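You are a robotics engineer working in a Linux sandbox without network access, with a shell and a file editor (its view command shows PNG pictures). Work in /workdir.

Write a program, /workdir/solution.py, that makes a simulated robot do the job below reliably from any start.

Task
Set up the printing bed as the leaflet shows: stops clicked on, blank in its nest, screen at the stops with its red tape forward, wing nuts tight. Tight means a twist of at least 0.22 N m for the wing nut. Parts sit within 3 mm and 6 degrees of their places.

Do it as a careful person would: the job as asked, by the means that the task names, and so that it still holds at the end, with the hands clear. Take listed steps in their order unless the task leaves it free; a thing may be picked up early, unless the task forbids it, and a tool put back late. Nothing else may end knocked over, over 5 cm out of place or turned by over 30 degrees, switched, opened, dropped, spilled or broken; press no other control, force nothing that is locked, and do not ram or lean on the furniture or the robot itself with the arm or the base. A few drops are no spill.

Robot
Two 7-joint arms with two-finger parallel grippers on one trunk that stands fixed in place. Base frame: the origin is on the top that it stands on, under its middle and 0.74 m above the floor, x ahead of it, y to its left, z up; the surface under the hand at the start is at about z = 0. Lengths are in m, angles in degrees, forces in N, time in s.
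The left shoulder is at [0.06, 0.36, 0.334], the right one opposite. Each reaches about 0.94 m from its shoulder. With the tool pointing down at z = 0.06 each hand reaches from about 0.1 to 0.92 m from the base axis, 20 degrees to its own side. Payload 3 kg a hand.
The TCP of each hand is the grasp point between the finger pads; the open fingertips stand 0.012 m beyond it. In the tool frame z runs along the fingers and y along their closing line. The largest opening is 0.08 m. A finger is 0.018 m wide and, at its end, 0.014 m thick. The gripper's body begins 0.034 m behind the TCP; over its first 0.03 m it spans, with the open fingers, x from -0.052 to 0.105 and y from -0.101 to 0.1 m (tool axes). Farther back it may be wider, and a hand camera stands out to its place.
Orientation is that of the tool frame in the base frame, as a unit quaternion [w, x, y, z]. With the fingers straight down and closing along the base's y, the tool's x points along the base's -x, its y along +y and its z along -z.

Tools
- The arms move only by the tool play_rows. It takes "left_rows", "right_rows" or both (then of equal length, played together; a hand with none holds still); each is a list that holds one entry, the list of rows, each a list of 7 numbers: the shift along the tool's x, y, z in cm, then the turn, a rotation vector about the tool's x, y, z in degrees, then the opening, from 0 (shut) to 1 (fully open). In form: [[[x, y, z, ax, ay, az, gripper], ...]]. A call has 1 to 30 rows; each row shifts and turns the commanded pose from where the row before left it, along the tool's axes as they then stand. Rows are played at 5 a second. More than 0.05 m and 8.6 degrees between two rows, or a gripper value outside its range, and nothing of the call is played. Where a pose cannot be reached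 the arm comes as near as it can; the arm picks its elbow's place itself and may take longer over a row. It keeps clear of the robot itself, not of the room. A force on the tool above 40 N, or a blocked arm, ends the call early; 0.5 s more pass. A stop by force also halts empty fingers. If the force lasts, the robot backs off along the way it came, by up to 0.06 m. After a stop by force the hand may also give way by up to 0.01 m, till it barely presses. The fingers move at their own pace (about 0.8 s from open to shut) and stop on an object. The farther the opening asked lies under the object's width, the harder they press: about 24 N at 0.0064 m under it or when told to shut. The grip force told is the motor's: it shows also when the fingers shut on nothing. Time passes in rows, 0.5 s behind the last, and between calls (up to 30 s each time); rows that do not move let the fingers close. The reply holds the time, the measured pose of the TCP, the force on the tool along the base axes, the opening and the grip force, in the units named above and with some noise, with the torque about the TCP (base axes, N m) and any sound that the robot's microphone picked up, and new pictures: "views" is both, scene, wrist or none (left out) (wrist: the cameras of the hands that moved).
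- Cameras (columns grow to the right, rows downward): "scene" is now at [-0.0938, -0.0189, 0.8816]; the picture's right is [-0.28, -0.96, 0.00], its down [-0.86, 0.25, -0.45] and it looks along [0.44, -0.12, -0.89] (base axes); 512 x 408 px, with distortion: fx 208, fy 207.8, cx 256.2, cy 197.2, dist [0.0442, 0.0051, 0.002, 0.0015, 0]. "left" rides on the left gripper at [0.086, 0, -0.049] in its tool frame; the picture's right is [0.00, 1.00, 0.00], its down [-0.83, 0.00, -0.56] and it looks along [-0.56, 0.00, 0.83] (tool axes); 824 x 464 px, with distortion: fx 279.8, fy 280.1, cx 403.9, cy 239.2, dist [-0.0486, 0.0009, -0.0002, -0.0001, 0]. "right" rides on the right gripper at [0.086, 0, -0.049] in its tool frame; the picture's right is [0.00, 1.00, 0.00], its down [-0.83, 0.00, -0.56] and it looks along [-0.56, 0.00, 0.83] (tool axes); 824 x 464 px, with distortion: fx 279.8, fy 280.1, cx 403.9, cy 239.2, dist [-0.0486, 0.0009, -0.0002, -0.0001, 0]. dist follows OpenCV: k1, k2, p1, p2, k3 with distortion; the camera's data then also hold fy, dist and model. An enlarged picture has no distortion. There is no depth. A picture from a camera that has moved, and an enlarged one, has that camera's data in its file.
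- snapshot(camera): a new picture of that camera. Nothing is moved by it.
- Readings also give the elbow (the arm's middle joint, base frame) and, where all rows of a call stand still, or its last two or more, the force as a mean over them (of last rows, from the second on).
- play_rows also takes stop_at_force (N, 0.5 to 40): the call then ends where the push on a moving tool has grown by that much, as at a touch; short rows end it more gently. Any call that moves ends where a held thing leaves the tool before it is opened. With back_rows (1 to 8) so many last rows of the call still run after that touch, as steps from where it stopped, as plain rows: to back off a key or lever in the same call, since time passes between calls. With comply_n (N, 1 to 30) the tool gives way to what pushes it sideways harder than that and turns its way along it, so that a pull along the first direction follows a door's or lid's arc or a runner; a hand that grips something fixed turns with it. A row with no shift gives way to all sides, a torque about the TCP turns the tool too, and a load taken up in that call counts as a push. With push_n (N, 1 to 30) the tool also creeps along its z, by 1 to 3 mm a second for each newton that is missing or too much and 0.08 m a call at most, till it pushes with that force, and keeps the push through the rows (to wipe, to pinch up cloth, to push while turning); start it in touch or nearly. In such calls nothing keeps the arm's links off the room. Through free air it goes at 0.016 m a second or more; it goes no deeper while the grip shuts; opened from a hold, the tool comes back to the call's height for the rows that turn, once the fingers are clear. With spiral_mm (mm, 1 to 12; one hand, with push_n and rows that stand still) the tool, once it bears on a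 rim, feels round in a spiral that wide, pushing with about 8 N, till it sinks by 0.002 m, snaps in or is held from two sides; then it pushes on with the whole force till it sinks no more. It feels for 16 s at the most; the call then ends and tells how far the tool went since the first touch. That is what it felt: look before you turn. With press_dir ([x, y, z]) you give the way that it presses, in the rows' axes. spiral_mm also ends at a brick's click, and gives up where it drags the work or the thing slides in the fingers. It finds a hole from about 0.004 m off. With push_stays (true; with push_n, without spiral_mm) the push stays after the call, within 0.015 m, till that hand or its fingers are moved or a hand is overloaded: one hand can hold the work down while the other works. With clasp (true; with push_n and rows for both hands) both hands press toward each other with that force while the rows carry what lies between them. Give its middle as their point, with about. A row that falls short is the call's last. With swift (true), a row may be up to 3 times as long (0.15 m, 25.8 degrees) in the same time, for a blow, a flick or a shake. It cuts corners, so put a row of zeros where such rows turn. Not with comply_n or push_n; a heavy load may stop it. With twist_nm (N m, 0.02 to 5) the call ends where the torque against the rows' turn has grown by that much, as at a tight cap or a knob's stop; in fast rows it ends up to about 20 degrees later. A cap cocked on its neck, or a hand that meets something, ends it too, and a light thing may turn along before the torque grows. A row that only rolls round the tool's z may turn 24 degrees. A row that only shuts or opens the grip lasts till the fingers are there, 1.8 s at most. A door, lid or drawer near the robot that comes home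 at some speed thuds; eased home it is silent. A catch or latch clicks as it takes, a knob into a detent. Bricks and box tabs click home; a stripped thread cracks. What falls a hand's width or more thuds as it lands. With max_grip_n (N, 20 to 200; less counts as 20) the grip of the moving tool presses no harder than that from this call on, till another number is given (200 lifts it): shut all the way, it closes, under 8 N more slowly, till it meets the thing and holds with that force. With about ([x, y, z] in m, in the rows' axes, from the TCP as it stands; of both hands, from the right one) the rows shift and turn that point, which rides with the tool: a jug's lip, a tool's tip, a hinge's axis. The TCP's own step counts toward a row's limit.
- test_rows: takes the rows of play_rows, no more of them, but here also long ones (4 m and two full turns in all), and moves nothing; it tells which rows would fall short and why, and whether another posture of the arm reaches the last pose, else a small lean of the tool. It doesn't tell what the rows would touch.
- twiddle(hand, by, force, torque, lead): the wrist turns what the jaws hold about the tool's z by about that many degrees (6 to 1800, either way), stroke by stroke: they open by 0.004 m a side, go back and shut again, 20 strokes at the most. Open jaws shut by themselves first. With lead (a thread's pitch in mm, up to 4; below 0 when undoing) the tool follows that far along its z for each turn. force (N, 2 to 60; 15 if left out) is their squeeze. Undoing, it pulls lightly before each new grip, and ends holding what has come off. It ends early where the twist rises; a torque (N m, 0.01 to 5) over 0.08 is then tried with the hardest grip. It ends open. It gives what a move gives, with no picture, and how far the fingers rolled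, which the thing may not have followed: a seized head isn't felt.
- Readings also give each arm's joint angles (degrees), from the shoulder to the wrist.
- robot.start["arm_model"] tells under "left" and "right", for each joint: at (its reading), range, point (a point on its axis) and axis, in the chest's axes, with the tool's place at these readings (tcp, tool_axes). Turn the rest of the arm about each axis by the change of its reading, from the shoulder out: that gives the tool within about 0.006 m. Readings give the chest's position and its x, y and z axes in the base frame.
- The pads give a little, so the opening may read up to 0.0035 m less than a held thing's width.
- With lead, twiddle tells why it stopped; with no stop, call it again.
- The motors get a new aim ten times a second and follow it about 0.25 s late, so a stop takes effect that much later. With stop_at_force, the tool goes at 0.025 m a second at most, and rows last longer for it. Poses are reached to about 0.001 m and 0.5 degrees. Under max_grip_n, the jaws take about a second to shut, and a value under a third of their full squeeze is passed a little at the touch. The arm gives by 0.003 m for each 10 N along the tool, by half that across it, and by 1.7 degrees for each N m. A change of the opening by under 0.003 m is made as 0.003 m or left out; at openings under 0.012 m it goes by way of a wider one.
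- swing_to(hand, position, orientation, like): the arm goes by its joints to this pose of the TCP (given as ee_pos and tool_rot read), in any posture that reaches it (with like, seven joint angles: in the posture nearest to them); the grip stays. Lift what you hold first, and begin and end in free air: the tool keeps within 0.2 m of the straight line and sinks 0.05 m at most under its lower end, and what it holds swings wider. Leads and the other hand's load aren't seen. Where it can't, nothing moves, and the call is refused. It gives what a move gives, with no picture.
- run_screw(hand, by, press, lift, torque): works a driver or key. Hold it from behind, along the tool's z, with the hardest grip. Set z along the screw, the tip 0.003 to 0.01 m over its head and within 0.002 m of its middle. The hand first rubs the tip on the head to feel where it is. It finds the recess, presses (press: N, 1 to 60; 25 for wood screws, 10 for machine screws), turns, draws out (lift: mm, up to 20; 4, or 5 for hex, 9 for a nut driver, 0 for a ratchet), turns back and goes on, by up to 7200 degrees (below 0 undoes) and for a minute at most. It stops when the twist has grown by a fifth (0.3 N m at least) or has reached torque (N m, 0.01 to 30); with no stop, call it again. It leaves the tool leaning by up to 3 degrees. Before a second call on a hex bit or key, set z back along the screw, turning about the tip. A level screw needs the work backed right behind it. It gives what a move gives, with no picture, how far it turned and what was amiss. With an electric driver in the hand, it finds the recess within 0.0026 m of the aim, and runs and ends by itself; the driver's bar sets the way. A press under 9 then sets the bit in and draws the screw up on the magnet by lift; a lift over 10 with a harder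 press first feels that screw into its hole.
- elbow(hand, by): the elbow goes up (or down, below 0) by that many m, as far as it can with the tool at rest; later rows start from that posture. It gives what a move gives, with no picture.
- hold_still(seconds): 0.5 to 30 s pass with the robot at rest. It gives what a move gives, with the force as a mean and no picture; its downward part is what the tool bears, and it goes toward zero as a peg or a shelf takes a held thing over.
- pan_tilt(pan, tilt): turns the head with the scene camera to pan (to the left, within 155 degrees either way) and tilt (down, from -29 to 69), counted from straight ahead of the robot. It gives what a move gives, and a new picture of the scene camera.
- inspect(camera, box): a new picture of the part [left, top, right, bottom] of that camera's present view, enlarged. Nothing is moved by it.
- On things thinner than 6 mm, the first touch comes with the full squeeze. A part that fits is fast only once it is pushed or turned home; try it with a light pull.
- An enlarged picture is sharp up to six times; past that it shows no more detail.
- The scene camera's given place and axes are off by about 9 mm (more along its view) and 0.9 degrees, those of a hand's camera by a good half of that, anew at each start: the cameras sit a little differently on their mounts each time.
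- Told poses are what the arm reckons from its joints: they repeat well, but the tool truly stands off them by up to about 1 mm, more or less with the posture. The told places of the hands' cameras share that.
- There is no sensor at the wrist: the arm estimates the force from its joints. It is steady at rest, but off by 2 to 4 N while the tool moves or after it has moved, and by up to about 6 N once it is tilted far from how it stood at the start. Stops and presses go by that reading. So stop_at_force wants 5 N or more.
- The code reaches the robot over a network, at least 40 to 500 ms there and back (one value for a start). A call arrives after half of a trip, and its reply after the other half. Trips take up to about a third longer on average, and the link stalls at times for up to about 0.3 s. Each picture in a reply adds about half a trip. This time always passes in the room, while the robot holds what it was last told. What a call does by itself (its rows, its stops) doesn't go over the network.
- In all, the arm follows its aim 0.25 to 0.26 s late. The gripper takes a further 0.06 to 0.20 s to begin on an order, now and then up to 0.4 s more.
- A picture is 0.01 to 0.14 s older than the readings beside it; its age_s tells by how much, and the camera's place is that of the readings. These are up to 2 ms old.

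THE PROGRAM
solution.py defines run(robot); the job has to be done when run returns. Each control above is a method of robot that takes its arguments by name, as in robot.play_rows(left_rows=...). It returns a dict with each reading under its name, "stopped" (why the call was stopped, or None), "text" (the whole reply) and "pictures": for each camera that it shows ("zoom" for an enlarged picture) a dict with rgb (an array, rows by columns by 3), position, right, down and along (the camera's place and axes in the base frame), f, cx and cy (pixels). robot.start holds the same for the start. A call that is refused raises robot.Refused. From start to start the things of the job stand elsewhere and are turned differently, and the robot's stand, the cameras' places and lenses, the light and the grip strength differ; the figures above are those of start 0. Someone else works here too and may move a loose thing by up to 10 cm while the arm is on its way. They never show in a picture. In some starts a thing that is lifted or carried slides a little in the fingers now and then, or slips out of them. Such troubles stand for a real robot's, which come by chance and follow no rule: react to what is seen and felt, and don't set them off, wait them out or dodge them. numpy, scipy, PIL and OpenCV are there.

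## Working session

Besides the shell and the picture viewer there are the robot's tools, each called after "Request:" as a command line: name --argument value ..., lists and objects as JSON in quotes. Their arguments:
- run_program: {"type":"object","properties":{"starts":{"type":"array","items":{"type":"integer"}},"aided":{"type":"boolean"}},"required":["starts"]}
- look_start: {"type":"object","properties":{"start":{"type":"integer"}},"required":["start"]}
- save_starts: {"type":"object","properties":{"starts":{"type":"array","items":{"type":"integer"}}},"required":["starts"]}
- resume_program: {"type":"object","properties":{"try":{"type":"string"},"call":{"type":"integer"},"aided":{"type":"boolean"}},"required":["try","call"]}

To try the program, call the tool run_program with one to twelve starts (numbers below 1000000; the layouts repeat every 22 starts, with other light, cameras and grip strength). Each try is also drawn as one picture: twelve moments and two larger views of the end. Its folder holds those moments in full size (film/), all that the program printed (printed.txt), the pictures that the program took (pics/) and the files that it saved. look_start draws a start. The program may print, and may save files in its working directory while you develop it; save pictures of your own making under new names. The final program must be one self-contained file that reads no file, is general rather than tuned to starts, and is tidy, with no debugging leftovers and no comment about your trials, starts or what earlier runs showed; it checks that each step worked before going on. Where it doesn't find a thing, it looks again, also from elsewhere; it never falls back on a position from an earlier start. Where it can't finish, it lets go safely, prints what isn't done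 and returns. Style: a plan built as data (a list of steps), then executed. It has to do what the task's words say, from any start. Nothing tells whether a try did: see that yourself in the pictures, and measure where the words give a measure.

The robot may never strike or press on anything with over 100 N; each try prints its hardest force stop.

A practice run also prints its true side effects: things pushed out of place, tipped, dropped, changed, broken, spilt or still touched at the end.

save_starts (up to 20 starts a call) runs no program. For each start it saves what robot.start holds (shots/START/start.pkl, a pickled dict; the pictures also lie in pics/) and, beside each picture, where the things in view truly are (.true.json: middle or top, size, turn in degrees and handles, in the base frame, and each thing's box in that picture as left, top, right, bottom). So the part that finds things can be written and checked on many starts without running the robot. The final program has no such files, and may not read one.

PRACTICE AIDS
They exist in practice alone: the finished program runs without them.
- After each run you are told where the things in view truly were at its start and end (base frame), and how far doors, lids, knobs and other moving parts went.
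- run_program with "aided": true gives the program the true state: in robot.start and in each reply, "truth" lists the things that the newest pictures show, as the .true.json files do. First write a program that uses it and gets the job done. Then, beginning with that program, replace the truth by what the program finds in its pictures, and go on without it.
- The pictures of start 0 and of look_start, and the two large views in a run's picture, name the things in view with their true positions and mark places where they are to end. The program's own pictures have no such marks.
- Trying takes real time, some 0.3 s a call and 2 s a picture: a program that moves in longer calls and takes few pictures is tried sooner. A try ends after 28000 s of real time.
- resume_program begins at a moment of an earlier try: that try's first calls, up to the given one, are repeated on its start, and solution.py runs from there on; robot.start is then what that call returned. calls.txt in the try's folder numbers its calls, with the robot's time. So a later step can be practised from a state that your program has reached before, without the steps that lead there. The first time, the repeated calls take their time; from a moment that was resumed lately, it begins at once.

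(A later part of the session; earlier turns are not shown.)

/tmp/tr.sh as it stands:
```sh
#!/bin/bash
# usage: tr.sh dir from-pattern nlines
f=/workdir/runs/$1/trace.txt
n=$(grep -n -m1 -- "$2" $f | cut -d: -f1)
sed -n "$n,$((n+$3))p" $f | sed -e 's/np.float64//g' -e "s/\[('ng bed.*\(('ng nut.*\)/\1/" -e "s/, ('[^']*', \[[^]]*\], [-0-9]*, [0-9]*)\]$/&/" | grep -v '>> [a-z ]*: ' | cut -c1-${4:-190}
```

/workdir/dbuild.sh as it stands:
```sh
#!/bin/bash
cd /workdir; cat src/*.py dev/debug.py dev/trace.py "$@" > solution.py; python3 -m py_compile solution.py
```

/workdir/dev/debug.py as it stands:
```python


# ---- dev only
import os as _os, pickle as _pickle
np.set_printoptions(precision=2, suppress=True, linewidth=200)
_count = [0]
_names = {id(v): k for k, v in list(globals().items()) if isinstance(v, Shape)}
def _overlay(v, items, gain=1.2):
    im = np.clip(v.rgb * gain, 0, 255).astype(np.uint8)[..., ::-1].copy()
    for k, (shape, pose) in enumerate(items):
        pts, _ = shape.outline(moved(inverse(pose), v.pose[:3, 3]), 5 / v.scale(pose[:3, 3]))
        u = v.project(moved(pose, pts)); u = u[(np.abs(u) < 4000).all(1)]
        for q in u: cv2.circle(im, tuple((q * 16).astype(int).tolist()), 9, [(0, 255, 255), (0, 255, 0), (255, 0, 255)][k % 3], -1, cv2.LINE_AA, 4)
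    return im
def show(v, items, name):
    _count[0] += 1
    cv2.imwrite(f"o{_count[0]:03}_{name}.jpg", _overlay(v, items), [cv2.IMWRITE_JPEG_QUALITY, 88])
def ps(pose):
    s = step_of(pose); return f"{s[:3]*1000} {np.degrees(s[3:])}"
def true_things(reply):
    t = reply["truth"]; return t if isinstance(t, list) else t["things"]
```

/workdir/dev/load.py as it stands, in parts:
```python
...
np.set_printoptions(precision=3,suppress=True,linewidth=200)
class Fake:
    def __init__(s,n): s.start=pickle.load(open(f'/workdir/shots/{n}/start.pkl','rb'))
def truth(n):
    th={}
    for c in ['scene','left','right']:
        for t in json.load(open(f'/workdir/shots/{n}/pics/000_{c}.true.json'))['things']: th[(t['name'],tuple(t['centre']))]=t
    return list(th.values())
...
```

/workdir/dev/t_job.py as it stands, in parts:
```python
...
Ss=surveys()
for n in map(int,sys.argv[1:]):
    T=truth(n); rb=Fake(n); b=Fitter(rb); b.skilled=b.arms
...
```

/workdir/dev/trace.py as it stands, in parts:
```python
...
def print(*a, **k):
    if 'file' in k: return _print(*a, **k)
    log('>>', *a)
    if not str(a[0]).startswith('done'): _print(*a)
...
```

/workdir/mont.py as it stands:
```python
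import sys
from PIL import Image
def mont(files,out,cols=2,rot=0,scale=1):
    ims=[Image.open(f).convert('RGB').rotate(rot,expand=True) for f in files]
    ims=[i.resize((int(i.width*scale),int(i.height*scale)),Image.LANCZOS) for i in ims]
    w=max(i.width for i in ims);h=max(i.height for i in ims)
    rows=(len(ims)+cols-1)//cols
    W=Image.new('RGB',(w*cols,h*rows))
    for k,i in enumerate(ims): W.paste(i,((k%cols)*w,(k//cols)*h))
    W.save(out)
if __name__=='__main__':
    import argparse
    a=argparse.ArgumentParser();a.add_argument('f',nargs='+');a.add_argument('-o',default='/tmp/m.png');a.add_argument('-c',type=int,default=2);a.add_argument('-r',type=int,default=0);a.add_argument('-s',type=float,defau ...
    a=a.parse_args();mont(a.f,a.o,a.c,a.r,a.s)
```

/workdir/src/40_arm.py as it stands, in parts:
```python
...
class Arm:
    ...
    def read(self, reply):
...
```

```bash
cd /workdir && sed -i 's/^class Fake:/class Fake:\n    Refused=KeyError/' dev/load.py && export OMP_NUM_THREADS=1 OPENBLAS_NUM_THREADS=1 && (timeout 560 python3 dev/t_job.py 0 1 2 3 4 5 6 7 8 9 10 > /tmp/j1.txt 2>&1 & timeout 560 python3 dev/t_job.py 11 12 13 14 15 16 17 18 19 20 21 > /tmp/j2.txt 2>&1; wait); cat /tmp/j1.txt /tmp/j2.txt
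```

```text
 0: sstop l f 0.5 | fstop l f 1.8 | sstop l f 2.1 | bblan r f 2.5 | sscre l f 6.9 | fstra l f 1.1 | sstra l f 1.9 | fnut l s 7.4 put 1.1 l r 4.8 put 1.3 l f 0.7 | snut l s 8.0 put 1.1 l r 4.8 put 1.3 l f 0.7 | 
 1: sstop l f 0.4 | fstop l f 0.6 | sstop l f 1.1 | bblan r f 2.5 | sscre r f 3.7 | fstra r f 1.3 | sstra r f 1.8 | fnut l r 5.9 put 1.9 r f 0.8 | snut r s 12.4 put 1.9 r r 4.8 put 1.2 r f 2.0 | 
 2: sstop l f 0.5 | fstop l f 1.7 | sstop r f 1.6 | bblan r f 2.3 | sscre r f 2.9 | fstra l f 1.7 | sstra l f 4.7 | fnut l r 5.5 put 1.9 l f 1.2 | snut r s 27.2 put 1.8 r r 4.8 put 1.4 l f 0.7 | 
 3: sstop l f 0.4 | fstop r f 2.1 | sstop l f 2.0 | bblan r f 2.5 | sscre l f 3.1 | fstra l f 1.4 | sstra l s 9.6 put 1.0 l f 1.1 | fnut l s 7.4 put 1.1 l r 4.9 put 1.3 l f 0.7 | snut r s 12.8 put 1.9 r r 4.8 put 1.2 r f 2.0 | 
 4: sstop l f 0.4 | fstop r f 0.8 | sstop r f 0.6 | bblan r f 1.4 | sscre r f 2.9 | fstra l f 4.7 | sstra r s 9.6 put 2.4 r f 2.1 | fnut l r 5.6 put 2.0 l f 0.7 | snut l s 8.7 put 1.4 l r 4.8 put 1.3 l f 0.7 | 
 5: sstop l f 1.5 | fstop l f 1.3 | sstop l f 1.6 | bblan l f 2.8 | sscre l f 2.9 | fstra l f 4.2 | sstra l f 3.4 | fnut r r 5.0 put 1.3 l f 0.7 | GIVEUP | 
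 6: sstop l f 0.7 | fstop l f 1.5 | sstop r f 0.6 | bblan r f 1.0 | sscre r f 1.9 | fstra l f 1.2 | sstra r f 1.5 | fnut l r 5.7 put 2.0 l f 0.7 | snut r s 23.2 put 1.8 r r 4.8 put 1.4 l f 0.9 | 
 7: sstop l f 0.5 | fstop l f 1.0 | sstop l f 2.0 | bblan r f 1.4 | sscre r f 6.3 | fstra l f 1.0 | sstra r f 1.3 | fnut l s 7.4 put 1.1 l r 4.9 put 1.3 l f 0.7 | snut l s 17.8 put 2.4 r r 4.8 put 1.2 r f 0.8 | Traceback (most recent call last):
  File "/workdir/dev/t_job.py", line 6, in <module>
    arms,things,land,T=world(n,Ss[n])
                               ~~^^^
KeyError: 8
Traceback (most recent call last):
  File "/workdir/dev/t_job.py", line 6, in <module>
    arms,things,land,T=world(n,Ss[n])
                               ~~^^^
KeyError: 11
```

```bash
cd /workdir && sed -i 's/^for n in map(int,sys.argv\[1:\]):/for n in [n for n in map(int,sys.argv[1:]) if n in Ss]:/' dev/t_job.py && export OMP_NUM_THREADS=1 OPENBLAS_NUM_THREADS=1 && (timeout 560 python3 dev/t_job.py 8 9 10 11 12 13 14 > /tmp/j1.txt 2>&1 & timeout 560 python3 dev/t_job.py 15 16 17 18 19 20 21 > /tmp/j2.txt 2>&1; wait); cat /tmp/j1.txt /tmp/j2.txt; ls runs/01[012]_start*/survey.pkl; python3 - <<'EOF'
exec(open('/workdir/dev/load.py').read())
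for n in range(22):
    T=truth(n); b=[t for t in T if t['name']=='printing bed']
    print(n,[(np.round(t['centre'][:2],3),round(t['yaw'])) for t in b][:1])
EOF
```

```text
 9: sstop r f 0.3 | fstop r f 0.3 | sstop r f 0.9 | bblan r f 1.1 | sscre l f 3.4 | fstra l f 1.4 | sstra l f 2.9 | fnut l r 12.3 put 1.3 l f 0.7 | snut l s 22.3 put 1.7 r r 4.8 put 1.3 l f 4.6 | 
 10: sstop r f 0.3 | fstop r f 0.2 | sstop r f 1.8 | bblan r f 0.3 | sscre l f 2.5 | fstra r f 1.2 | sstra r s 9.7 put 2.6 l f 1.2 | fnut l r 4.9 put 1.2 l f 0.7 | snut l s 15.5 put 2.5 l r 4.8 put 1.2 l f 0.7 | 
 12: sstop l f 0.5 | fstop l f 0.5 | sstop r f 1.9 | bblan r f 2.2 | sscre r f 2.4 | fstra r f 1.8 | sstra l f 2.4 | fnut l s 9.5 put 1.1 r r 4.9 put 1.4 l f 0.9 | snut r s 14.5 put 2.0 r r 4.8 put 1.3 r f 0.8 | 
 15: sstop l f 0.5 | fstop l f 0.7 | sstop l f 1.7 | bblan l f 3.8 | sscre r f 3.5 | fstra l f 1.2 | sstra l f 1.6 | fnut l s 9.8 put 1.6 r r 4.8 put 1.3 l f 3.0 | snut l s 10.5 put 1.6 r r 4.8 put 1.3 l f 3.0 | 
 19: sstop l f 1.3 | fstop l f 1.5 | sstop l f 1.7 | bblan r f 4.6 | sscre r s 7.5 put 0.7 l f 2.4 | fstra l f 1.2 | sstra l f 3.4 | fnut l s 9.3 put 1.1 r r 4.9 put 1.2 l f 0.9 | snut r s 11.6 put 1.9 r r 4.8 put 1.2 l f 0.9 | 
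 20: sstop l f 0.3 | fstop r f 0.3 | sstop l f 0.6 | bblan r f 1.2 | sscre r f 3.1 | fstra l f 1.0 | sstra l f 2.4 | fnut r r 4.8 put 1.2 r f 2.0 | snut l s 9.9 put 1.0 r r 4.8 put 1.2 r f 8.1 | runs/010_start0/survey.pkl
runs/010_start1/survey.pkl
runs/010_start2/survey.pkl
runs/010_start3/survey.pkl
runs/010_start4/survey.pkl
runs/010_start5/survey.pkl
runs/011_start10/survey.pkl
runs/011_start12/survey.pkl
runs/011_start15/survey.pkl
runs/011_start19/survey.pkl
runs/011_start20/survey.pkl
runs/011_start6/survey.pkl
runs/011_start7/survey.pkl
runs/011_start9/survey.pkl
0 [(array([ 0.355, -0.13 ]), -90)]
1 [(array([ 0.355, -0.13 ]), -90)]
2 [(array([ 0.334, -0.082]), 10)]
3 [(array([ 0.355, -0.13 ]), -90)]
4 [(array([ 0.361, -0.112]), 86)]
5 [(array([0.325, 0.493]), 166)]
6 [(array([ 0.414, -0.137]), -1)]
7 [(array([ 0.428, -0.174]), -75)]
8 [(array([ 0.308, -0.117]), -169)]
9 [(array([ 0.401, -0.149]), 173)]
10 [(array([ 0.382, -0.036]), -171)]
11 [(array([ 0.305, -0.071]), 10)]
12 [(array([ 0.358, -0.115]), -1)]
13 [(array([ 0.332, -0.007]), -170)]
14 [(array([ 0.305, -0.08 ]), -90)]
15 [(array([ 0.293, -0.158]), -174)]
16 [(array([ 0.325, -0.021]), -172)]
17 [(array([ 0.343, -0.088]), 17)]
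18 [(array([ 0.397, -0.093]), -93)]
19 [(array([ 0.341, -0.179]), -1)]
20 [(array([ 0.39 , -0.137]), 167)]
21 [(array([ 0.391, -0.039]), -9)]
```

```bash
cd /workdir && ./dbuild.sh
```

```text
(no output)
```

Request:
run_program --starts '[0,2,7,9]' --aided true

```text
start 0: the program ran to its end; ended at 1063 s after 896 calls; force stops 0; side effects: none; picture: runs/027_start0/film.png
truly, at the start (base frame, m): printing bed middle [0.355, -0.13, 0.037], turned -90.0 degrees; sign blank middle [0.248, 0.138, 0.015], turned -63.0 degrees; printing screen middle [0.423, -0.454, 0.01], turned -95.0 degrees; clamp strap middle [0.163, -0.073, 0.005], turned -144.0 degrees; clamp strap middle [0.477, 0.141, 0.005], turned -77.0 degrees; register stop middle [0.221, 0.015, 0.01], turned -12.0 degrees; register stop middle [0.355, 0.099, 0.01], turned 99.0 degrees; register stop middle [0.482, 0.203, 0.01], turned -82.0 degrees; wing nut middle [0.202, -0.206, 0.008], turned -52.0 degrees; wing nut middle [0.298, -0.373, 0.008], turned 17.0 degrees; printing leaflet middle [0.655, -0.19, 0.133], turned -88.0 degrees; reflective tape roll middle [0.62, -0.55, 0.013], turned 180.0 degrees; reflective tape roll middle [0.7, -0.48, 0.013], turned 180.0 degrees; reflective tape roll middle [0.61, -0.67, 0.013], turned 180.0 degrees; reflective tape roll middle [0.72, -0.6, 0.013], turned 180.0 degrees
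truly, at the end (base frame, m): printing bed middle [0.348, -0.124, 0.037], turned -89.0 degrees; printing screen middle [0.337, -0.125, 0.038], turned -89.0 degrees; clamp strap middle [0.416, -0.182, 0.053], turned -89.0 degrees; clamp strap middle [0.413, -0.062, 0.053], turned -89.0 degrees; register stop middle [0.263, -0.186, 0.031], turned -6.0 degrees; register stop middle [0.26, -0.066, 0.031], turned 70.0 degrees; register stop middle [0.334, -0.02, 0.031], turned -49.0 degrees; wing nut middle [0.416, -0.182, 0.068], turned 134.0 degrees; wing nut middle [0.413, -0.063, 0.068], turned 180.0 degrees
second strap: the strap lies otherwise than it seemed
second strap: the strap lies otherwise than it seemed
first wing nut: the wing nut lies otherwise than it seemed
second wing nut: the wing nut lies otherwise than it seemed
END real 1987

start 2: the program ran to its end; ended at 1182 s after 924 calls; force stops 0; side effects: none; picture: runs/027_start2/film.png
truly, at the start (base frame, m): printing bed middle [0.334, -0.082, 0.037], turned 10.0 degrees; sign blank middle [0.257, 0.128, 0.015], turned -115.0 degrees; printing screen middle [0.394, -0.406, 0.01], turned 83.0 degrees; clamp strap middle [0.44, 0.137, 0.005], turned 17.0 degrees; clamp strap middle [0.526, 0.092, 0.005], turned -33.0 degrees; register stop middle [0.364, 0.082, 0.01], turned -88.0 degrees; register stop middle [0.373, 0.125, 0.01], turned -72.0 degrees; register stop middle [0.5, 0.262, 0.01], turned 144.0 degrees; wing nut middle [0.258, -0.298, 0.008], turned 109.0 degrees; wing nut middle [0.183, -0.356, 0.008], turned -7.0 degrees; printing leaflet middle [0.679, -0.08, 0.133], turned -90.0 degrees; reflective tape roll middle [0.62, -0.5, 0.013], turned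 -180.0 degrees; reflective tape roll middle [0.7, -0.43, 0.013], turned -180.0 degrees
truly, at the end (base frame, m): printing bed middle [0.333, -0.083, 0.037], turned 10.0 degrees; printing screen middle [0.335, -0.094, 0.038], turned 10.0 degrees; clamp strap middle [0.263, -0.028, 0.053], turned 9.0 degrees; clamp strap middle [0.381, -0.008, 0.053], turned 9.0 degrees; register stop middle [0.288, -0.178, 0.031], turned -169.0 degrees; register stop middle [0.407, -0.158, 0.031], turned -103.0 degrees; register stop middle [0.232, -0.112, 0.031], turned 32.0 degrees; wing nut middle [0.263, -0.027, 0.068], turned 22.0 degrees; wing nut middle [0.381, -0.008, 0.068], turned -151.0 degrees
screen: the screen is not where it was
first wing nut: the wing nut lies otherwise than it seemed
first wing nut: the wing nut lies otherwise than it seemed
first wing nut: the right hand has lost its hold
first wing nut: the wing nut lies otherwise than it seemed
first wing nut: the right hand has lost its hold
second wing nut: no hand can take the wing nut where it lies
second wing nut: the wing nut lies otherwise than it seemed
second wing nut: the right hand has lost its hold
second wing nut: the wing nut lies otherwise than it seemed
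END real 2243

start 7: the program ran to its end; ended at 1518 s after 935 calls; force stops 0; side effects: none; picture: runs/027_start7/film.png
truly, at the start (base frame, m): printing bed middle [0.428, -0.174, 0.037], turned -75.0 degrees; sign blank middle [0.238, 0.145, 0.015], turned -87.0 degrees; printing screen middle [0.392, -0.522, 0.01], turned -56.0 degrees; clamp strap middle [0.391, 0.312, 0.005], turned 157.0 degrees; clamp strap middle [0.48, 0.075, 0.005], turned -144.0 degrees; register stop middle [0.458, 0.158, 0.01], turned -117.0 degrees; wing nut middle [0.222, -0.263, 0.008], turned -50.0 degrees; printing leaflet middle [0.679, -0.13, 0.133], turned -90.0 degrees; reflective tape roll middle [0.62, -0.55, 0.013], turned -180.0 degrees; reflective tape roll middle [0.61, -0.67, 0.013], turned -180.0 degrees; reflective tape roll middle [0.7, -0.48, 0.013], turned -180.0 degrees; steel die middle [0.39, -0.84, 0.008], turned -87.0 degrees; reflective tape roll middle [0.72, -0.6, 0.013], turned -180.0 degrees; steel die middle [0.285, -0.83, 0.008], turned -93.0 degrees
truly, at the end (base frame, m): printing bed middle [0.429, -0.174, 0.037], turned -75.0 degrees; printing screen middle [0.418, -0.177, 0.038], turned -76.0 degrees; clamp strap middle [0.508, -0.216, 0.053], turned -75.0 degrees; clamp strap middle [0.478, -0.1, 0.053], turned -75.0 degrees; register stop middle [0.33, -0.138, 0.031], turned 155.0 degrees; register stop middle [0.36, -0.254, 0.031], turned -127.0 degrees; register stop middle [0.391, -0.076, 0.031], turned -106.0 degrees; wing nut middle [0.478, -0.1, 0.068], turned 118.0 degrees; wing nut middle [0.452, -0.012, 0.011], turned 38.0 degrees
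first wing nut: the wing nut lies otherwise than it seemed
second wing nut: the wing nut lies otherwise than it seemed
second wing nut: the right hand has lost its hold
second wing nut: no hand can take the wing nut where it lies
second wing nut: no hand can take the wing nut where it lies
second wing nut: no hand can take the wing nut where it lies
second wing nut: no hand can take the wing nut where it lies
second wing nut: the wing nut is not where it was
second wing nut: the wing nut is not where it was
second wing nut: the wing nut is not where it was
second wing nut: the wing nut lies otherwise than it seemed
second wing nut: the wing nut lies otherwise than it seemed
second wing nut: the wing nut is not where it was
second wing nut: the wing nut is not where it was
second wing nut: no hand can take the wing nut where it lies
second wing nut: no hand can take the wing nut where it lies
second wing nut: the wing nut lies otherwise than it seemed
second wing nut: the wing nut lies otherwise than it seemed
second wing nut: the wing nut is not where it was
second wing nut: the wing nut lies otherwise than it seemed
second wing nut: no hand can take the wing nut where it lies
second wing nut: the wing nut lies otherwise than it seemed
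second wing nut: the wing nut is not where it was
second wing nut: the wing nut lies otherwise than it seemed
second wing nut: the wing nut is not where it was
second wing nut: no hand can take the wing nut where it lies
second wing nut: the wing nut is not where it was
stopping: too many setbacks with the second wing nut
not done: second wing nut
END real 2830

start 9: the program ran to its end; ended at 1373 s after 883 calls; force stops 0; side effects: none; picture: runs/027_start9/film.png
truly, at the start (base frame, m): printing bed middle [0.401, -0.149, 0.037], turned 173.0 degrees; sign blank middle [0.256, 0.142, 0.015], turned -87.0 degrees; printing screen middle [0.387, -0.453, 0.01], turned -77.0 degrees; clamp strap middle [0.417, 0.272, 0.005], turned 14.0 degrees; clamp strap middle [0.494, 0.054, 0.005], turned 113.0 degrees; register stop middle [0.315, 0.085, 0.01], turned -137.0 degrees; register stop middle [0.408, 0.072, 0.01], turned -84.0 degrees; register stop middle [0.424, 0.168, 0.01], turned -173.0 degrees; wing nut middle [0.184, -0.267, 0.008], turned 120.0 degrees; wing nut middle [0.123, -0.252, 0.008], turned -106.0 degrees; printing leaflet middle [0.671, -0.087, 0.133], turned -88.0 degrees; reflective tape roll middle [0.62, -0.55, 0.013], turned 180.0 degrees; reflective tape roll middle [0.61, -0.67, 0.013], turned 180.0 degrees; reflective tape roll middle [0.7, -0.48, 0.013], turned 180.0 degrees
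truly, at the end (base frame, m): printing bed middle [0.383, -0.137, 0.037], turned 167.0 degrees; printing screen middle [0.386, -0.125, 0.038], turned 168.0 degrees; clamp strap middle [0.311, -0.188, 0.053], turned 167.0 degrees; clamp strap middle [0.428, -0.215, 0.053], turned 167.0 degrees; register stop middle [0.343, -0.039, 0.031], turned -120.0 degrees; register stop middle [0.488, -0.148, 0.031], turned 174.0 degrees; register stop middle [0.46, -0.065, 0.031], turned 138.0 degrees; wing nut middle [0.427, -0.214, 0.068], turned 9.0 degrees; wing nut middle [0.31, -0.188, 0.068], turned 65.0 degrees
side stop: the stop is not where it was
first wing nut: the wing nut lies otherwise than it seemed
first wing nut: the right hand has lost its hold
first wing nut: the wing nut sits badly in the fingers
first wing nut: the wing nut lies otherwise than it seemed
second wing nut: the wing nut lies otherwise than it seemed
END real 2448
```

```bash
cd /workdir; for s in 0 9; do echo == $s; grep -n "  bed q\|^.*>> done\|stopped\|TROUBLE" runs/027_start$s/trace.txt | awk '/bed q/{split($0,a,"["); print substr($0,1,120); next} {print substr($0,1,110)}' | grep -v "\[ *-\?0\.[0-9]* *-\?0\.[0-9]* *-\?0\.[0-9]* *\] \[" ; done
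```

```text
== 0
61:[ 114.5 #73]   bed q0.84 b1.00 (343.9,-129.8,-0.0 y-89.8) [ 0.41  1.3  -0.02] [ 0.06 -0.01  0.37]
68:[ 138.9 #97] >> done: side stop
82:[ 162.0 #115]   bed q0.75 b0.97 (342.6,-129.4,-0.2 y-90.0) [-0.51 -1.11 -0.16] [ 0.02  0.06 -0.13]
89:[ 185.2 #138] >> done: first front stop
103:[ 206.2 #158]   bed q0.78 b0.91 (343.2,-128.7,-1.3 y-90.1) [-0.9   0.56 -1.32] [0.31 0.04 0.06]
108:[ 228.3 #178] >> done: second front stop
124:[ 254.8 #199]   bed q0.80 b0.63 (343.6,-130.0,-0.0 y-89.7) [ 1.3   0.43 -0.05] [-0.08  0.02  0.37]
130:[ 265.9 #212] >> done: blank
145:[ 297.4 #232]   bed q0.90 b0.38 (342.2,-129.6,-0.3 y-90.1) [-0.44 -1.03 -0.3 ] [-0.02 -0.01 -0.35]
147:[ 301.7 #236]   bed q0.82 b0.29 (341.5,-130.6,-2.7 y-90.4) [ 1.07 -0.77 -2.74] [-0.12 -0.35 -0.23]
152:[ 317.6 #254] >> done: screen
171:[ 358.6 #296] >> done: first strap
179:[ 368.3 #303] TROUBLE the strap lies otherwise than it seemed [('ng bed', [355, -130, 37], -90, 0), (' bla
188:[ 383.1 #310] TROUBLE the strap lies otherwise than it seemed [('ng bed', [355, -130, 37], -90, 0), (' bla
203:[ 405.3 #328]   bed q0.66 b1.00 (342.6,-129.5,-1.1 y-90.2) [ 0.13  0.21 -1.06] [ 0.13  0.14 -0.09]
205:[ 407.7 #331]   bed q0.69 b0.91 (342.3,-129.4,-1.2 y-90.2) [-0.17 -0.31 -1.24] [ 0.18 -0.07 -0.  ]
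207:[ 428.0 #353]   bed q0.64 b0.90 (342.4,-129.3,-1.3 y-90.2) [-0.06  0.15 -1.3 ] [ 0.05 -0.07 -0.01]
209:[ 428.0 #353] >> done: second strap
228:[ 468.2 #383] TROUBLE the wing nut lies otherwise than it seemed [('ng bed', [355, -130, 37], -90, 0), (' 
255:[ 520.7 #424]   bed q0.62 b0.97 (341.9,-129.8,-1.1 y-90.1) [ 0.48 -0.54 -1.12] [0.06 0.   0.08]
257:[ 523.7 #427]   bed q0.57 b0.97 (341.4,-129.9,-1.2 y-90.2) [ 0.15 -0.51 -1.17] [-0.21 -0.2  -0.08]
260:[ 539.8 #442]   bed q0.67 b0.98 (342.3,-129.6,-1.3 y-90.1) [-0.37  0.91 -1.28] [0.   0.01 0.16]
300:[ 725.2 #606] >> done: first wing nut
317:[ 766.3 #637] TROUBLE the wing nut lies otherwise than it seemed [('ng bed', [351, -127, 37], -88, 0), (' 
342:[ 818.9 #679]   bed q0.64 b1.00 (339.4,-126.6,-0.5 y-88.2) [-2.95 -2.91 -0.52] [ 0.06 -0.05  1.82]
344:[ 821.2 #682]   bed q0.53 b0.92 (338.8,-126.4,-1.1 y-88.4) [-0.27 -0.54 -1.09] [-0.03 -0.02 -0.16]
347:[ 838.6 #697]   bed q0.71 b0.96 (339.0,-126.5,-1.0 y-88.3) [ 0.17  0.15 -1.  ] [ 0.03 -0.04  0.1 ]
390:[1057.9 #894] >> done: second wing nut
== 9
58:[ 123.2 #66] TROUBLE the stop is not where it was [('ng bed', [401, -149, 37], 173, 0), (' blank', [256, 14
73:[ 146.2 #82]   bed q0.78 b1.00 (403.2,-137.2,-0.2 y173.2) [-1.44  0.24 -0.2 ] [ 0.12  0.11 -0.15]
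80:[ 175.8 #106] >> done: side stop
100:[ 230.2 #148] >> done: first front stop
119:[ 281.5 #188] >> done: second front stop
137:[ 318.6 #218] >> done: blank
154:[ 355.6 #239]   bed q0.77 b0.39 (401.7,-136.6,-0.2 y173.3) [ 1.46 -0.78 -0.23] [ 0.1  -0.02  0.13]
160:[ 380.2 #262] >> done: screen
174:[ 406.2 #280]   bed q0.69 b0.90 (403.6,-137.4,0.5 y173.1) [-2.15  0.82  0.53] [ 0.19  0.03 -0.13]
180:[ 432.9 #305] >> done: first strap
193:[ 460.4 #323]   bed q0.61 b0.81 (401.7,-136.5,0.0 y173.1) [ 2.04 -0.43  0.01] [ 0.18 -0.   -0.05]
197:[ 487.1 #348]   bed q0.51 b0.92 (401.8,-137.7,-0.1 y173.3) [ 0.4   1.24 -0.08] [ 0.8  -0.11  0.38]
199:[ 487.1 #348] >> done: second strap
221:[ 556.9 #380] TROUBLE the wing nut lies otherwise than it seemed [('ng bed', [401, -149, 37], 173, 0), (' 
234:[ 600.9 #390]   stopped play_rows stopped in row 5 (right hand): the held thing left the tool; the command
235:[ 600.9 #390] TROUBLE the right hand has lost its hold [('ng bed', [401, -149, 37], 173, 0), (' blank', [4
268:[ 689.6 #436] TROUBLE the wing nut sits badly in the fingers [('ng bed', [401, -149, 37], 173, 0), (' blan
280:[ 714.4 #455] TROUBLE the wing nut lies otherwise than it seemed [('ng bed', [401, -149, 37], 173, 0), (' 
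294:[ 735.6 #471]   bed q0.72 b1.00 (403.4,-137.3,0.4 y173.2) [-1.51 -0.66  0.37] [ 0.15 -0.05 -0.12]
300:[ 762.0 #490]   bed q0.72 b0.96 (402.1,-135.8,-0.8 y173.3) [ 1.6  -1.08 -0.82] [0.05 0.04 0.16]
340:[ 956.0 #631] >> done: first wing nut
360:[1010.9 #663] TROUBLE the wing nut lies otherwise than it seemed [('ng bed', [393, -144, 37], 172, 0), (' 
391:[1131.5 #705]   bed q0.61 b1.00 (394.8,-132.1,-0.3 y172.0) [ 7.72 -2.84 -0.27] [ 0.2  -0.2  -1.38]
399:[1163.1 #727]   bed q0.70 b0.98 (394.3,-131.2,-0.9 y172.0) [ 1.26 -1.03 -0.91] [ 0.03 -0.03  0.15]
439:[1366.0 #880] >> done: second wing nut
```

```bash
cd /workdir && grep -n "lost its hold" runs/027_start7/trace.txt | cut -c1-80; /tmp/tr.sh 027_start7 "done: first wing" 110 170
```

```text
326:[ 787.0 #654] TROUBLE the right hand has lost its hold [('ng bed', [429, -17
327:[ 787.0 #654] >> second wing nut: the right hand has lost its hold
[ 707.5 #608]  ways wing nut/1(193.5,-383.8,0.0 y79.0) q0.53 {'rshunt': (22.0), 'lshunt': (18.5)}
[ 707.5 #608] TAKE left wing nut/1(193.5,-383.8,0.0 y79.0) q0.53 shunt tool (192.2,-384.2,16.9 y-161.0 p29)
[ 713.5 #610]  swing right True (380.0,-360.0,600.0 y-0.0 p-20) [ -1 -23   1 100   0 123   0] off plan 1.0
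[ 715.7 #611]  swing left True (504.4,-33.7,421.2 y-88.1 p2) [ 28  14  12  87   9  91 -50] off plan 2.0
[ 717.8 #612]  swing left True (208.2,-378.7,156.9 y-161.0 p29) [ 60  50  18  74  18  58 -98] off plan 2.0
[ 719.0 #615]   recognise wing nut/1(190.7,-383.3,0.0 y79.5) q0.57
[ 719.0 #615]   located wing nut/1(190.7,-383.3,0.0 y79.4) q0.56 [('ng nut', [478, -100, 68], 118, 0), ('ng nut', [191, -384, 8], 170, 90)]
[ 722.3 #617]   located wing nut/1(191.9,-383.4,0.0 y79.9) q0.68 [('ng nut', [478, -100, 68], 118, 0), ('ng nut', [191, -384, 8], 170, 90)]
[ 726.8 #620]   shut 15.4 (190.6,-383.5,16.6 y-160.1 p29) F [ 1.2 -0.6  2.2]
[ 728.6 #622]   held q0.24 w15.0 [0. 0. 0.] [-0.  0. -0.] tilt 0.0
[ 728.6 #622] PUT DOWN
[ 735.2 #623]  swing left True (386.4,74.7,156.0 y180.0 p29) [  26   10    9  132   17   63 -156] off plan 1.0
[ 738.1 #628]   held q0.30 w15.0 [0. 0. 0.] [-0.  0. -0.] tilt 0.0
[ 748.7 #637]  put wing nut/1(370.9,74.1,0.0 y59.7) q0.00 [('ng nut', [478, -100, 68], 118, 0), ('ng nut', [366, 78, 7], 160, 90)]
[ 748.7 #637]  ways wing nut/1(370.9,74.1,0.0 y59.7) q0.00 {'rright': (4.8), 'rshunt': (11.2), 'lright': (5.4), 'lshunt': (11.8)}
[ 748.7 #637] TAKE right wing nut/1(370.9,74.1,0.0 y59.7) q0.00 right tool (372.3,76.5,16.5 y59.7 p-38)
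[ 754.5 #638]  swing left True (380.0,360.0,600.0 y-0.0 p-20) [ -2 -23   2 100   0 123  -1] off plan 0.0
[ 757.1 #639]  swing right True (383.4,95.6,156.5 y59.7 p-38) [53 38  3 89 -4 92 -2] off plan 1.0
[ 758.4 #642]   recognise wing nut/2(365.9,78.0,-0.0 y70.5) q0.60
[ 758.4 #642] TROUBLE the wing nut lies otherwise than it seemed ('ng nut', [366, 78, 7], 160, 90)]
[ 758.4 #642]  ways wing nut/2(365.9,78.0,-0.0 y70.5) q0.60 {'rright': (4.7), 'rshunt': (11.2), 'lright': (5.9), 'lshunt': (12.0)}
[ 758.4 #642] TAKE right wing nut/2(365.9,78.0,-0.0 y70.5) q0.60 right tool (366.8,80.6,16.5 y70.5 p-38)
[ 762.3 #643]  swing right True (374.2,101.4,156.5 y70.5 p-38) [56 37  3 90 -9 90 -9] off plan 1.0
[ 763.5 #646]   recognise wing nut/2(366.0,78.0,-0.0 y70.6) q0.56
[ 763.5 #646]   located wing nut/2(366.0,78.0,-0.0 y70.6) q0.58 [('ng nut', [478, -100, 68], 118, 0), ('ng nut', [366, 78, 7], 160, 90)]
[ 766.5 #648]   recognise wing nut/2(365.7,77.6,-0.0 y70.6) q0.51
[ 766.5 #648]   recognise wing nut/2(365.7,77.6,-0.0 y70.6) q0.52
[ 766.5 #648]   located wing nut/2(365.7,77.6,-0.0 y70.6) q0.53 [('ng nut', [478, -100, 68], 118, 0), ('ng nut', [366, 78, 7], 160, 90)]
[ 782.0 #651]   shut 34.2 (367.1,79.4,16.7 y70.5 p-38) F [-1.   1.   0.2]
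[ 783.7 #653]   held q0.70 w34.2 [-0.06 -0.47 -0.21] [ 0.95 -1.41  1.32] tilt -1.4
[ 783.7 #653] PUT DOWN
[ 787.0 #654]   stopped swing_to stopped (right hand): the held thing left the tool; the commanded pose is now the measured one
[ 787.0 #654]    heard: thud
[ 787.0 #654] TROUBLE the right hand has lost its hold ('ng nut', [452, -12, 11], 38, 177)]
[ 790.4 #658]   recognise wing nut/4(442.7,-90.5,71.9 y51.2) q0.37 lean51
[ 790.4 #659]   recognise wing nut/4(485.1,-77.3,59.1 y-130.8) q0.35 lean48
[ 790.4 #660]   recognise wing nut/5(457.0,-17.1,0.8 y136.1) q0.41 lean21
[ 790.4 #660] RETRIEVED False wing nut/5(457.0,-17.1,0.8 y136.1) q0.41 lean21 [('ng nut', [478, -100, 68], 118, 0), ('ng nut', [452, -12, 11], 38, 180)]
[ 790.4 #660]  ways wing nut/5(457.0,-17.1,0.8 y136.1) q0.41 lean21 {}
[ 790.4 #660] TROUBLE no hand can take the wing nut where it lies ('ng nut', [452, -12, 11], 38, 180)]
[ 812.0 #661]  swing right True (350.0,-177.4,380.0 y20.0 p-22) [ 32 -24  -2 134   3  92  10] off plan 0.0
[ 813.2 #664]   recognise wing nut/2(408.6,-837.1,-0.0 y-172.4) q0.19
[ 813.2 #665]   recognise wing nut/2(368.8,-839.0,-0.0 y4.2) q0.30
[ 813.2 #666]   recognise wing nut/4(4.6,76.2,0.0 y-92.9) q0.28
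[ 813.2 #667]   recognise wing nut/1(594.7,-332.4,0.3 y75.1) q0.40 lean9
[ 813.2 #667]  ways wing nut/1(594.7,-332.4,0.3 y75.1) q0.40 lean9 {}
[ 813.2 #667] TROUBLE no hand can take the wing nut where it lies ('ng nut', [452, -12, 11], 38, 180)]
[ 824.6 #668]  swing right True (350.0,-177.4,380.0 y20.0 p-22) [ 32 -24  -2 134   3  92  10] off plan 0.0
[ 825.8 #671]   recognise wing nut/3(409.3,-838.5,-0.0 y-87.4) q0.19
[ 825.8 #672]   recognise wing nut/2(368.8,-839.0,0.0 y4.4) q0.30
[ 825.8 #673]   recognise wing nut/4(3.2,66.3,0.0 y-45.4) q0.12
[ 825.8 #674]   recognise wing nut/2(592.6,-331.8,0.6 y72.6) q0.41 lean20
[ 825.8 #674]  ways wing nut/2(592.6,-331.8,0.6 y72.6) q0.41 lean20 {}
[ 825.8 #674] TROUBLE no hand can take the wing nut where it lies ('ng nut', [452, -12, 11], 38, 180)]
[ 837.5 #675]  swing right True (350.0,-177.4,380.0 y20.0 p-22) [ 32 -24  -2 134   3  92  10] off plan 0.0
[ 838.7 #678]   recognise wing nut/5(6.3,59.6,12.3 y129.0) q0.28 lean58
[ 838.7 #679]   recognise wing nut/2(368.8,-839.0,0.0 y3.9) q0.30
[ 838.7 #680]   recognise wing nut/1(417.0,-835.0,2.1 y-171.8) q0.31 lean23
[ 838.7 #681]   recognise wing nut/3(589.9,-331.0,1.0 y74.9) q0.40 lean9
[ 838.7 #681]  ways wing nut/3(589.9,-331.0,1.0 y74.9) q0.40 lean9 {}
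[ 838.7 #681] TROUBLE no hand can take the wing nut where it lies ('ng nut', [452, -12, 11], 38, 180)]
[ 850.3 #682]  swing right True (350.0,-177.4,380.0 y20.0 p-22) [ 32 -24  -2 134   3  92  10] off plan 0.0
[ 851.4 #685]   recognise wing nut/2(415.9,-836.5,0.0 y3.8) q0.23
[ 851.4 #686]   recognise wing nut/2(368.8,-839.0,-0.0 y4.7) q0.29
[ 851.4 #687]   recognise wing nut/4(2.7,66.8,0.0 y135.2) q0.15
[ 851.4 #688]   recognise wing nut/1(590.3,-331.2,0.5 y73.0) q0.39 lean17
[ 851.4 #689]   recognise wing nut/4(626.5,-591.3,0.0 y-149.3) q0.17
[ 851.4 #690]   recognise wing nut/4(718.4,-765.8,0.0 y-119.7) q0.17
[ 868.9 #691]  swing right True (350.0,102.6,380.0 y-0.0 p-22) [ 47   6   5 103  17  86  48] off plan 5.0
[ 873.3 #694]  swing right True (350.0,-477.4,380.0 y-20.0 p-22) [-18 -29  -3 138  -2  93   0] off plan 1.0
[ 874.4 #697]   recognise wing nut/3(407.8,-837.9,0.0 y-174.7) q0.21
[ 874.4 #698]   recognise wing nut/4(374.7,-833.5,1.6 y94.8) q0.42 lean9
[ 874.4 #698]  ways wing nut/4(374.7,-833.5,1.6 y94.8) q0.42 lean9 {'rright': (3.8), 'rshunt': (11.9)}
[ 874.4 #698] TAKE right wing nut/4(374.7,-833.5,1.6 y94.8) q0.42 lean9 right tool (373.7,-827.2,15.1 y-85.2 p3)
[ 885.9 #699]  swing right True (372.4,-825.3,155.1 y-85.2 p3) [-57  16   1 128   0  33  29] off plan 2.0
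[ 887.1 #702]   recognise wing nut/1(374.8,-832.1,0.0 y-115.4) q0.15
[ 887.1 #702]   recognise wing nut/3(376.7,-840.7,1.4 y-177.1) q0.26 lean8
[ 887.1 #704]   recognise wing nut/2(258.6,-829.4,4.2 y174.5) q0.22 lean24
[ 887.1 #705]   recognise wing nut/2(368.5,-840.6,4.8 y-78.5) q0.40 lean31
[ 887.1 #705] TROUBLE the wing nut is not where it was ('ng nut', [452, -12, 11], 38, 180)]
[ 887.1 #705]  ways wing nut/2(368.5,-840.6,4.8 y-78.5) q0.40 lean31 {'rright': (8.4), 'rshunt': (12.4)}
[ 887.1 #705] TAKE right wing nut/2(368.5,-840.6,4.8 y-78.5) q0.40 lean31 right tool (365.1,-838.7,19.2 y-78.5 p-38)
[ 923.9 #706]  swing right True (369.5,-860.4,159.2 y-78.5 p-38) [-66  42   6  81   7  93  16] off plan 2.0
[ 925.0 #709]   recognise wing nut/2(366.0,-843.3,3.1 y3.7) q0.35 lean13
[ 925.0 #709]   recognise wing nut/1(373.1,-835.1,0.0 y-86.9) q0.37
[ 925.0 #711]   recognise wing nut/2(366.0,-919.9,0.1 y0.2) q0.39 lean3
[ 925.0 #712]   recognise wing nut/3(264.0,-829.2,-0.0 y-91.3) q0.16
[ 925.0 #713]   recognise wing nut/1(365.8,-842.9,0.1 y3.3) q0.45 lean3
[ 925.0 #713] TROUBLE the wing nut is not where it was ('ng nut', [452, -12, 11], 38, 180)]
[ 925.0 #713]  ways wing nut/1(365.8,-842.9,0.1 y3.3) q0.45 lean3 {'rright': (7.7), 'rshunt': (11.9)}
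[ 925.0 #713] TAKE right wing nut/1(365.8,-842.9,0.1 y3.3) q0.45 lean3 right tool (369.4,-842.5,16.4 y3.3 p-41)
[ 957.1 #714]  swing right True (393.0,-840.8,156.4 y3.3 p-41) [-33  35 -15  97 -23  77 -40] off plan 0.0
[ 958.3 #717]   recognise wing nut/1(365.9,-841.9,0.0 y3.0) q0.44 lean3
[ 958.3 #717]   recognise wing nut/5(362.8,-846.1,0.0 y35.5) q0.21
[ 958.3 #717]   located wing nut/1(365.9,-841.9,0.0 y3.0) q0.44 lean3 [('ng nut', [478, -100, 68], 118, 0), ('ng nut', [452, -12, 11], 38, 180)]
[ 970.9 #719]   recognise wing nut/3(367.6,-839.9,0.0 y-24.2) q0.16
[ 970.9 #719]   recognise wing nut/3(361.9,-835.1,0.0 y-58.0) q0.26
[ 988.2 #722]   recognise wing nut/3(366.7,-843.8,0.5 y2.8) q0.44 lean12
[ 988.2 #722] TROUBLE the wing nut is not where it was ('ng nut', [452, -12, 11], 38, 180)]
[ 988.2 #722]  ways wing nut/3(366.7,-843.8,0.5 y2.8) q0.44 lean12 {'rright': (7.7), 'rshunt': (12.3)}
[ 988.2 #722] TAKE right wing nut/3(366.7,-843.8,0.5 y2.8) q0.44 lean12 right tool (367.2,-841.6,16.5 y-177.2 p27)
```

```bash
cd /workdir && ls runs/027_start7/o*.jpg | sed -n '52,90p' | xargs -n1 basename | tr '\n' ' '; python3 mont.py $(ls runs/027_start7/o*.jpg | sed -n '58,73p') -c 4 -s 0.48
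```

```text
o052_trouble.jpg o053_rec56.jpg o054_rec51.jpg o055_rec52.jpg o056_pick.jpg o057_trouble.jpg o058_rec37.jpg o059_rec35.jpg o060_rec41.jpg o061_trouble.jpg o062_rec19.jpg o063_rec30.jpg o064_rec28.jpg o065_rec40.jpg o066_trouble.jpg o067_rec19.jpg o068_rec30.jpg o069_rec12.jpg o070_rec41.jpg o071_trouble.jpg o072_rec28.jpg o073_rec30.jpg o074_rec31.jpg o075_rec40.jpg o076_trouble.jpg o077_rec23.jpg o078_rec29.jpg o079_rec15.jpg o080_rec39.jpg o081_rec17.jpg o082_rec17.jpg o083_rec21.jpg o084_rec42.jpg o085_rec15.jpg o086_rec26.jpg o087_rec22.jpg o088_rec40.jpg o089_trouble.jpg o090_rec35.jpg 
```

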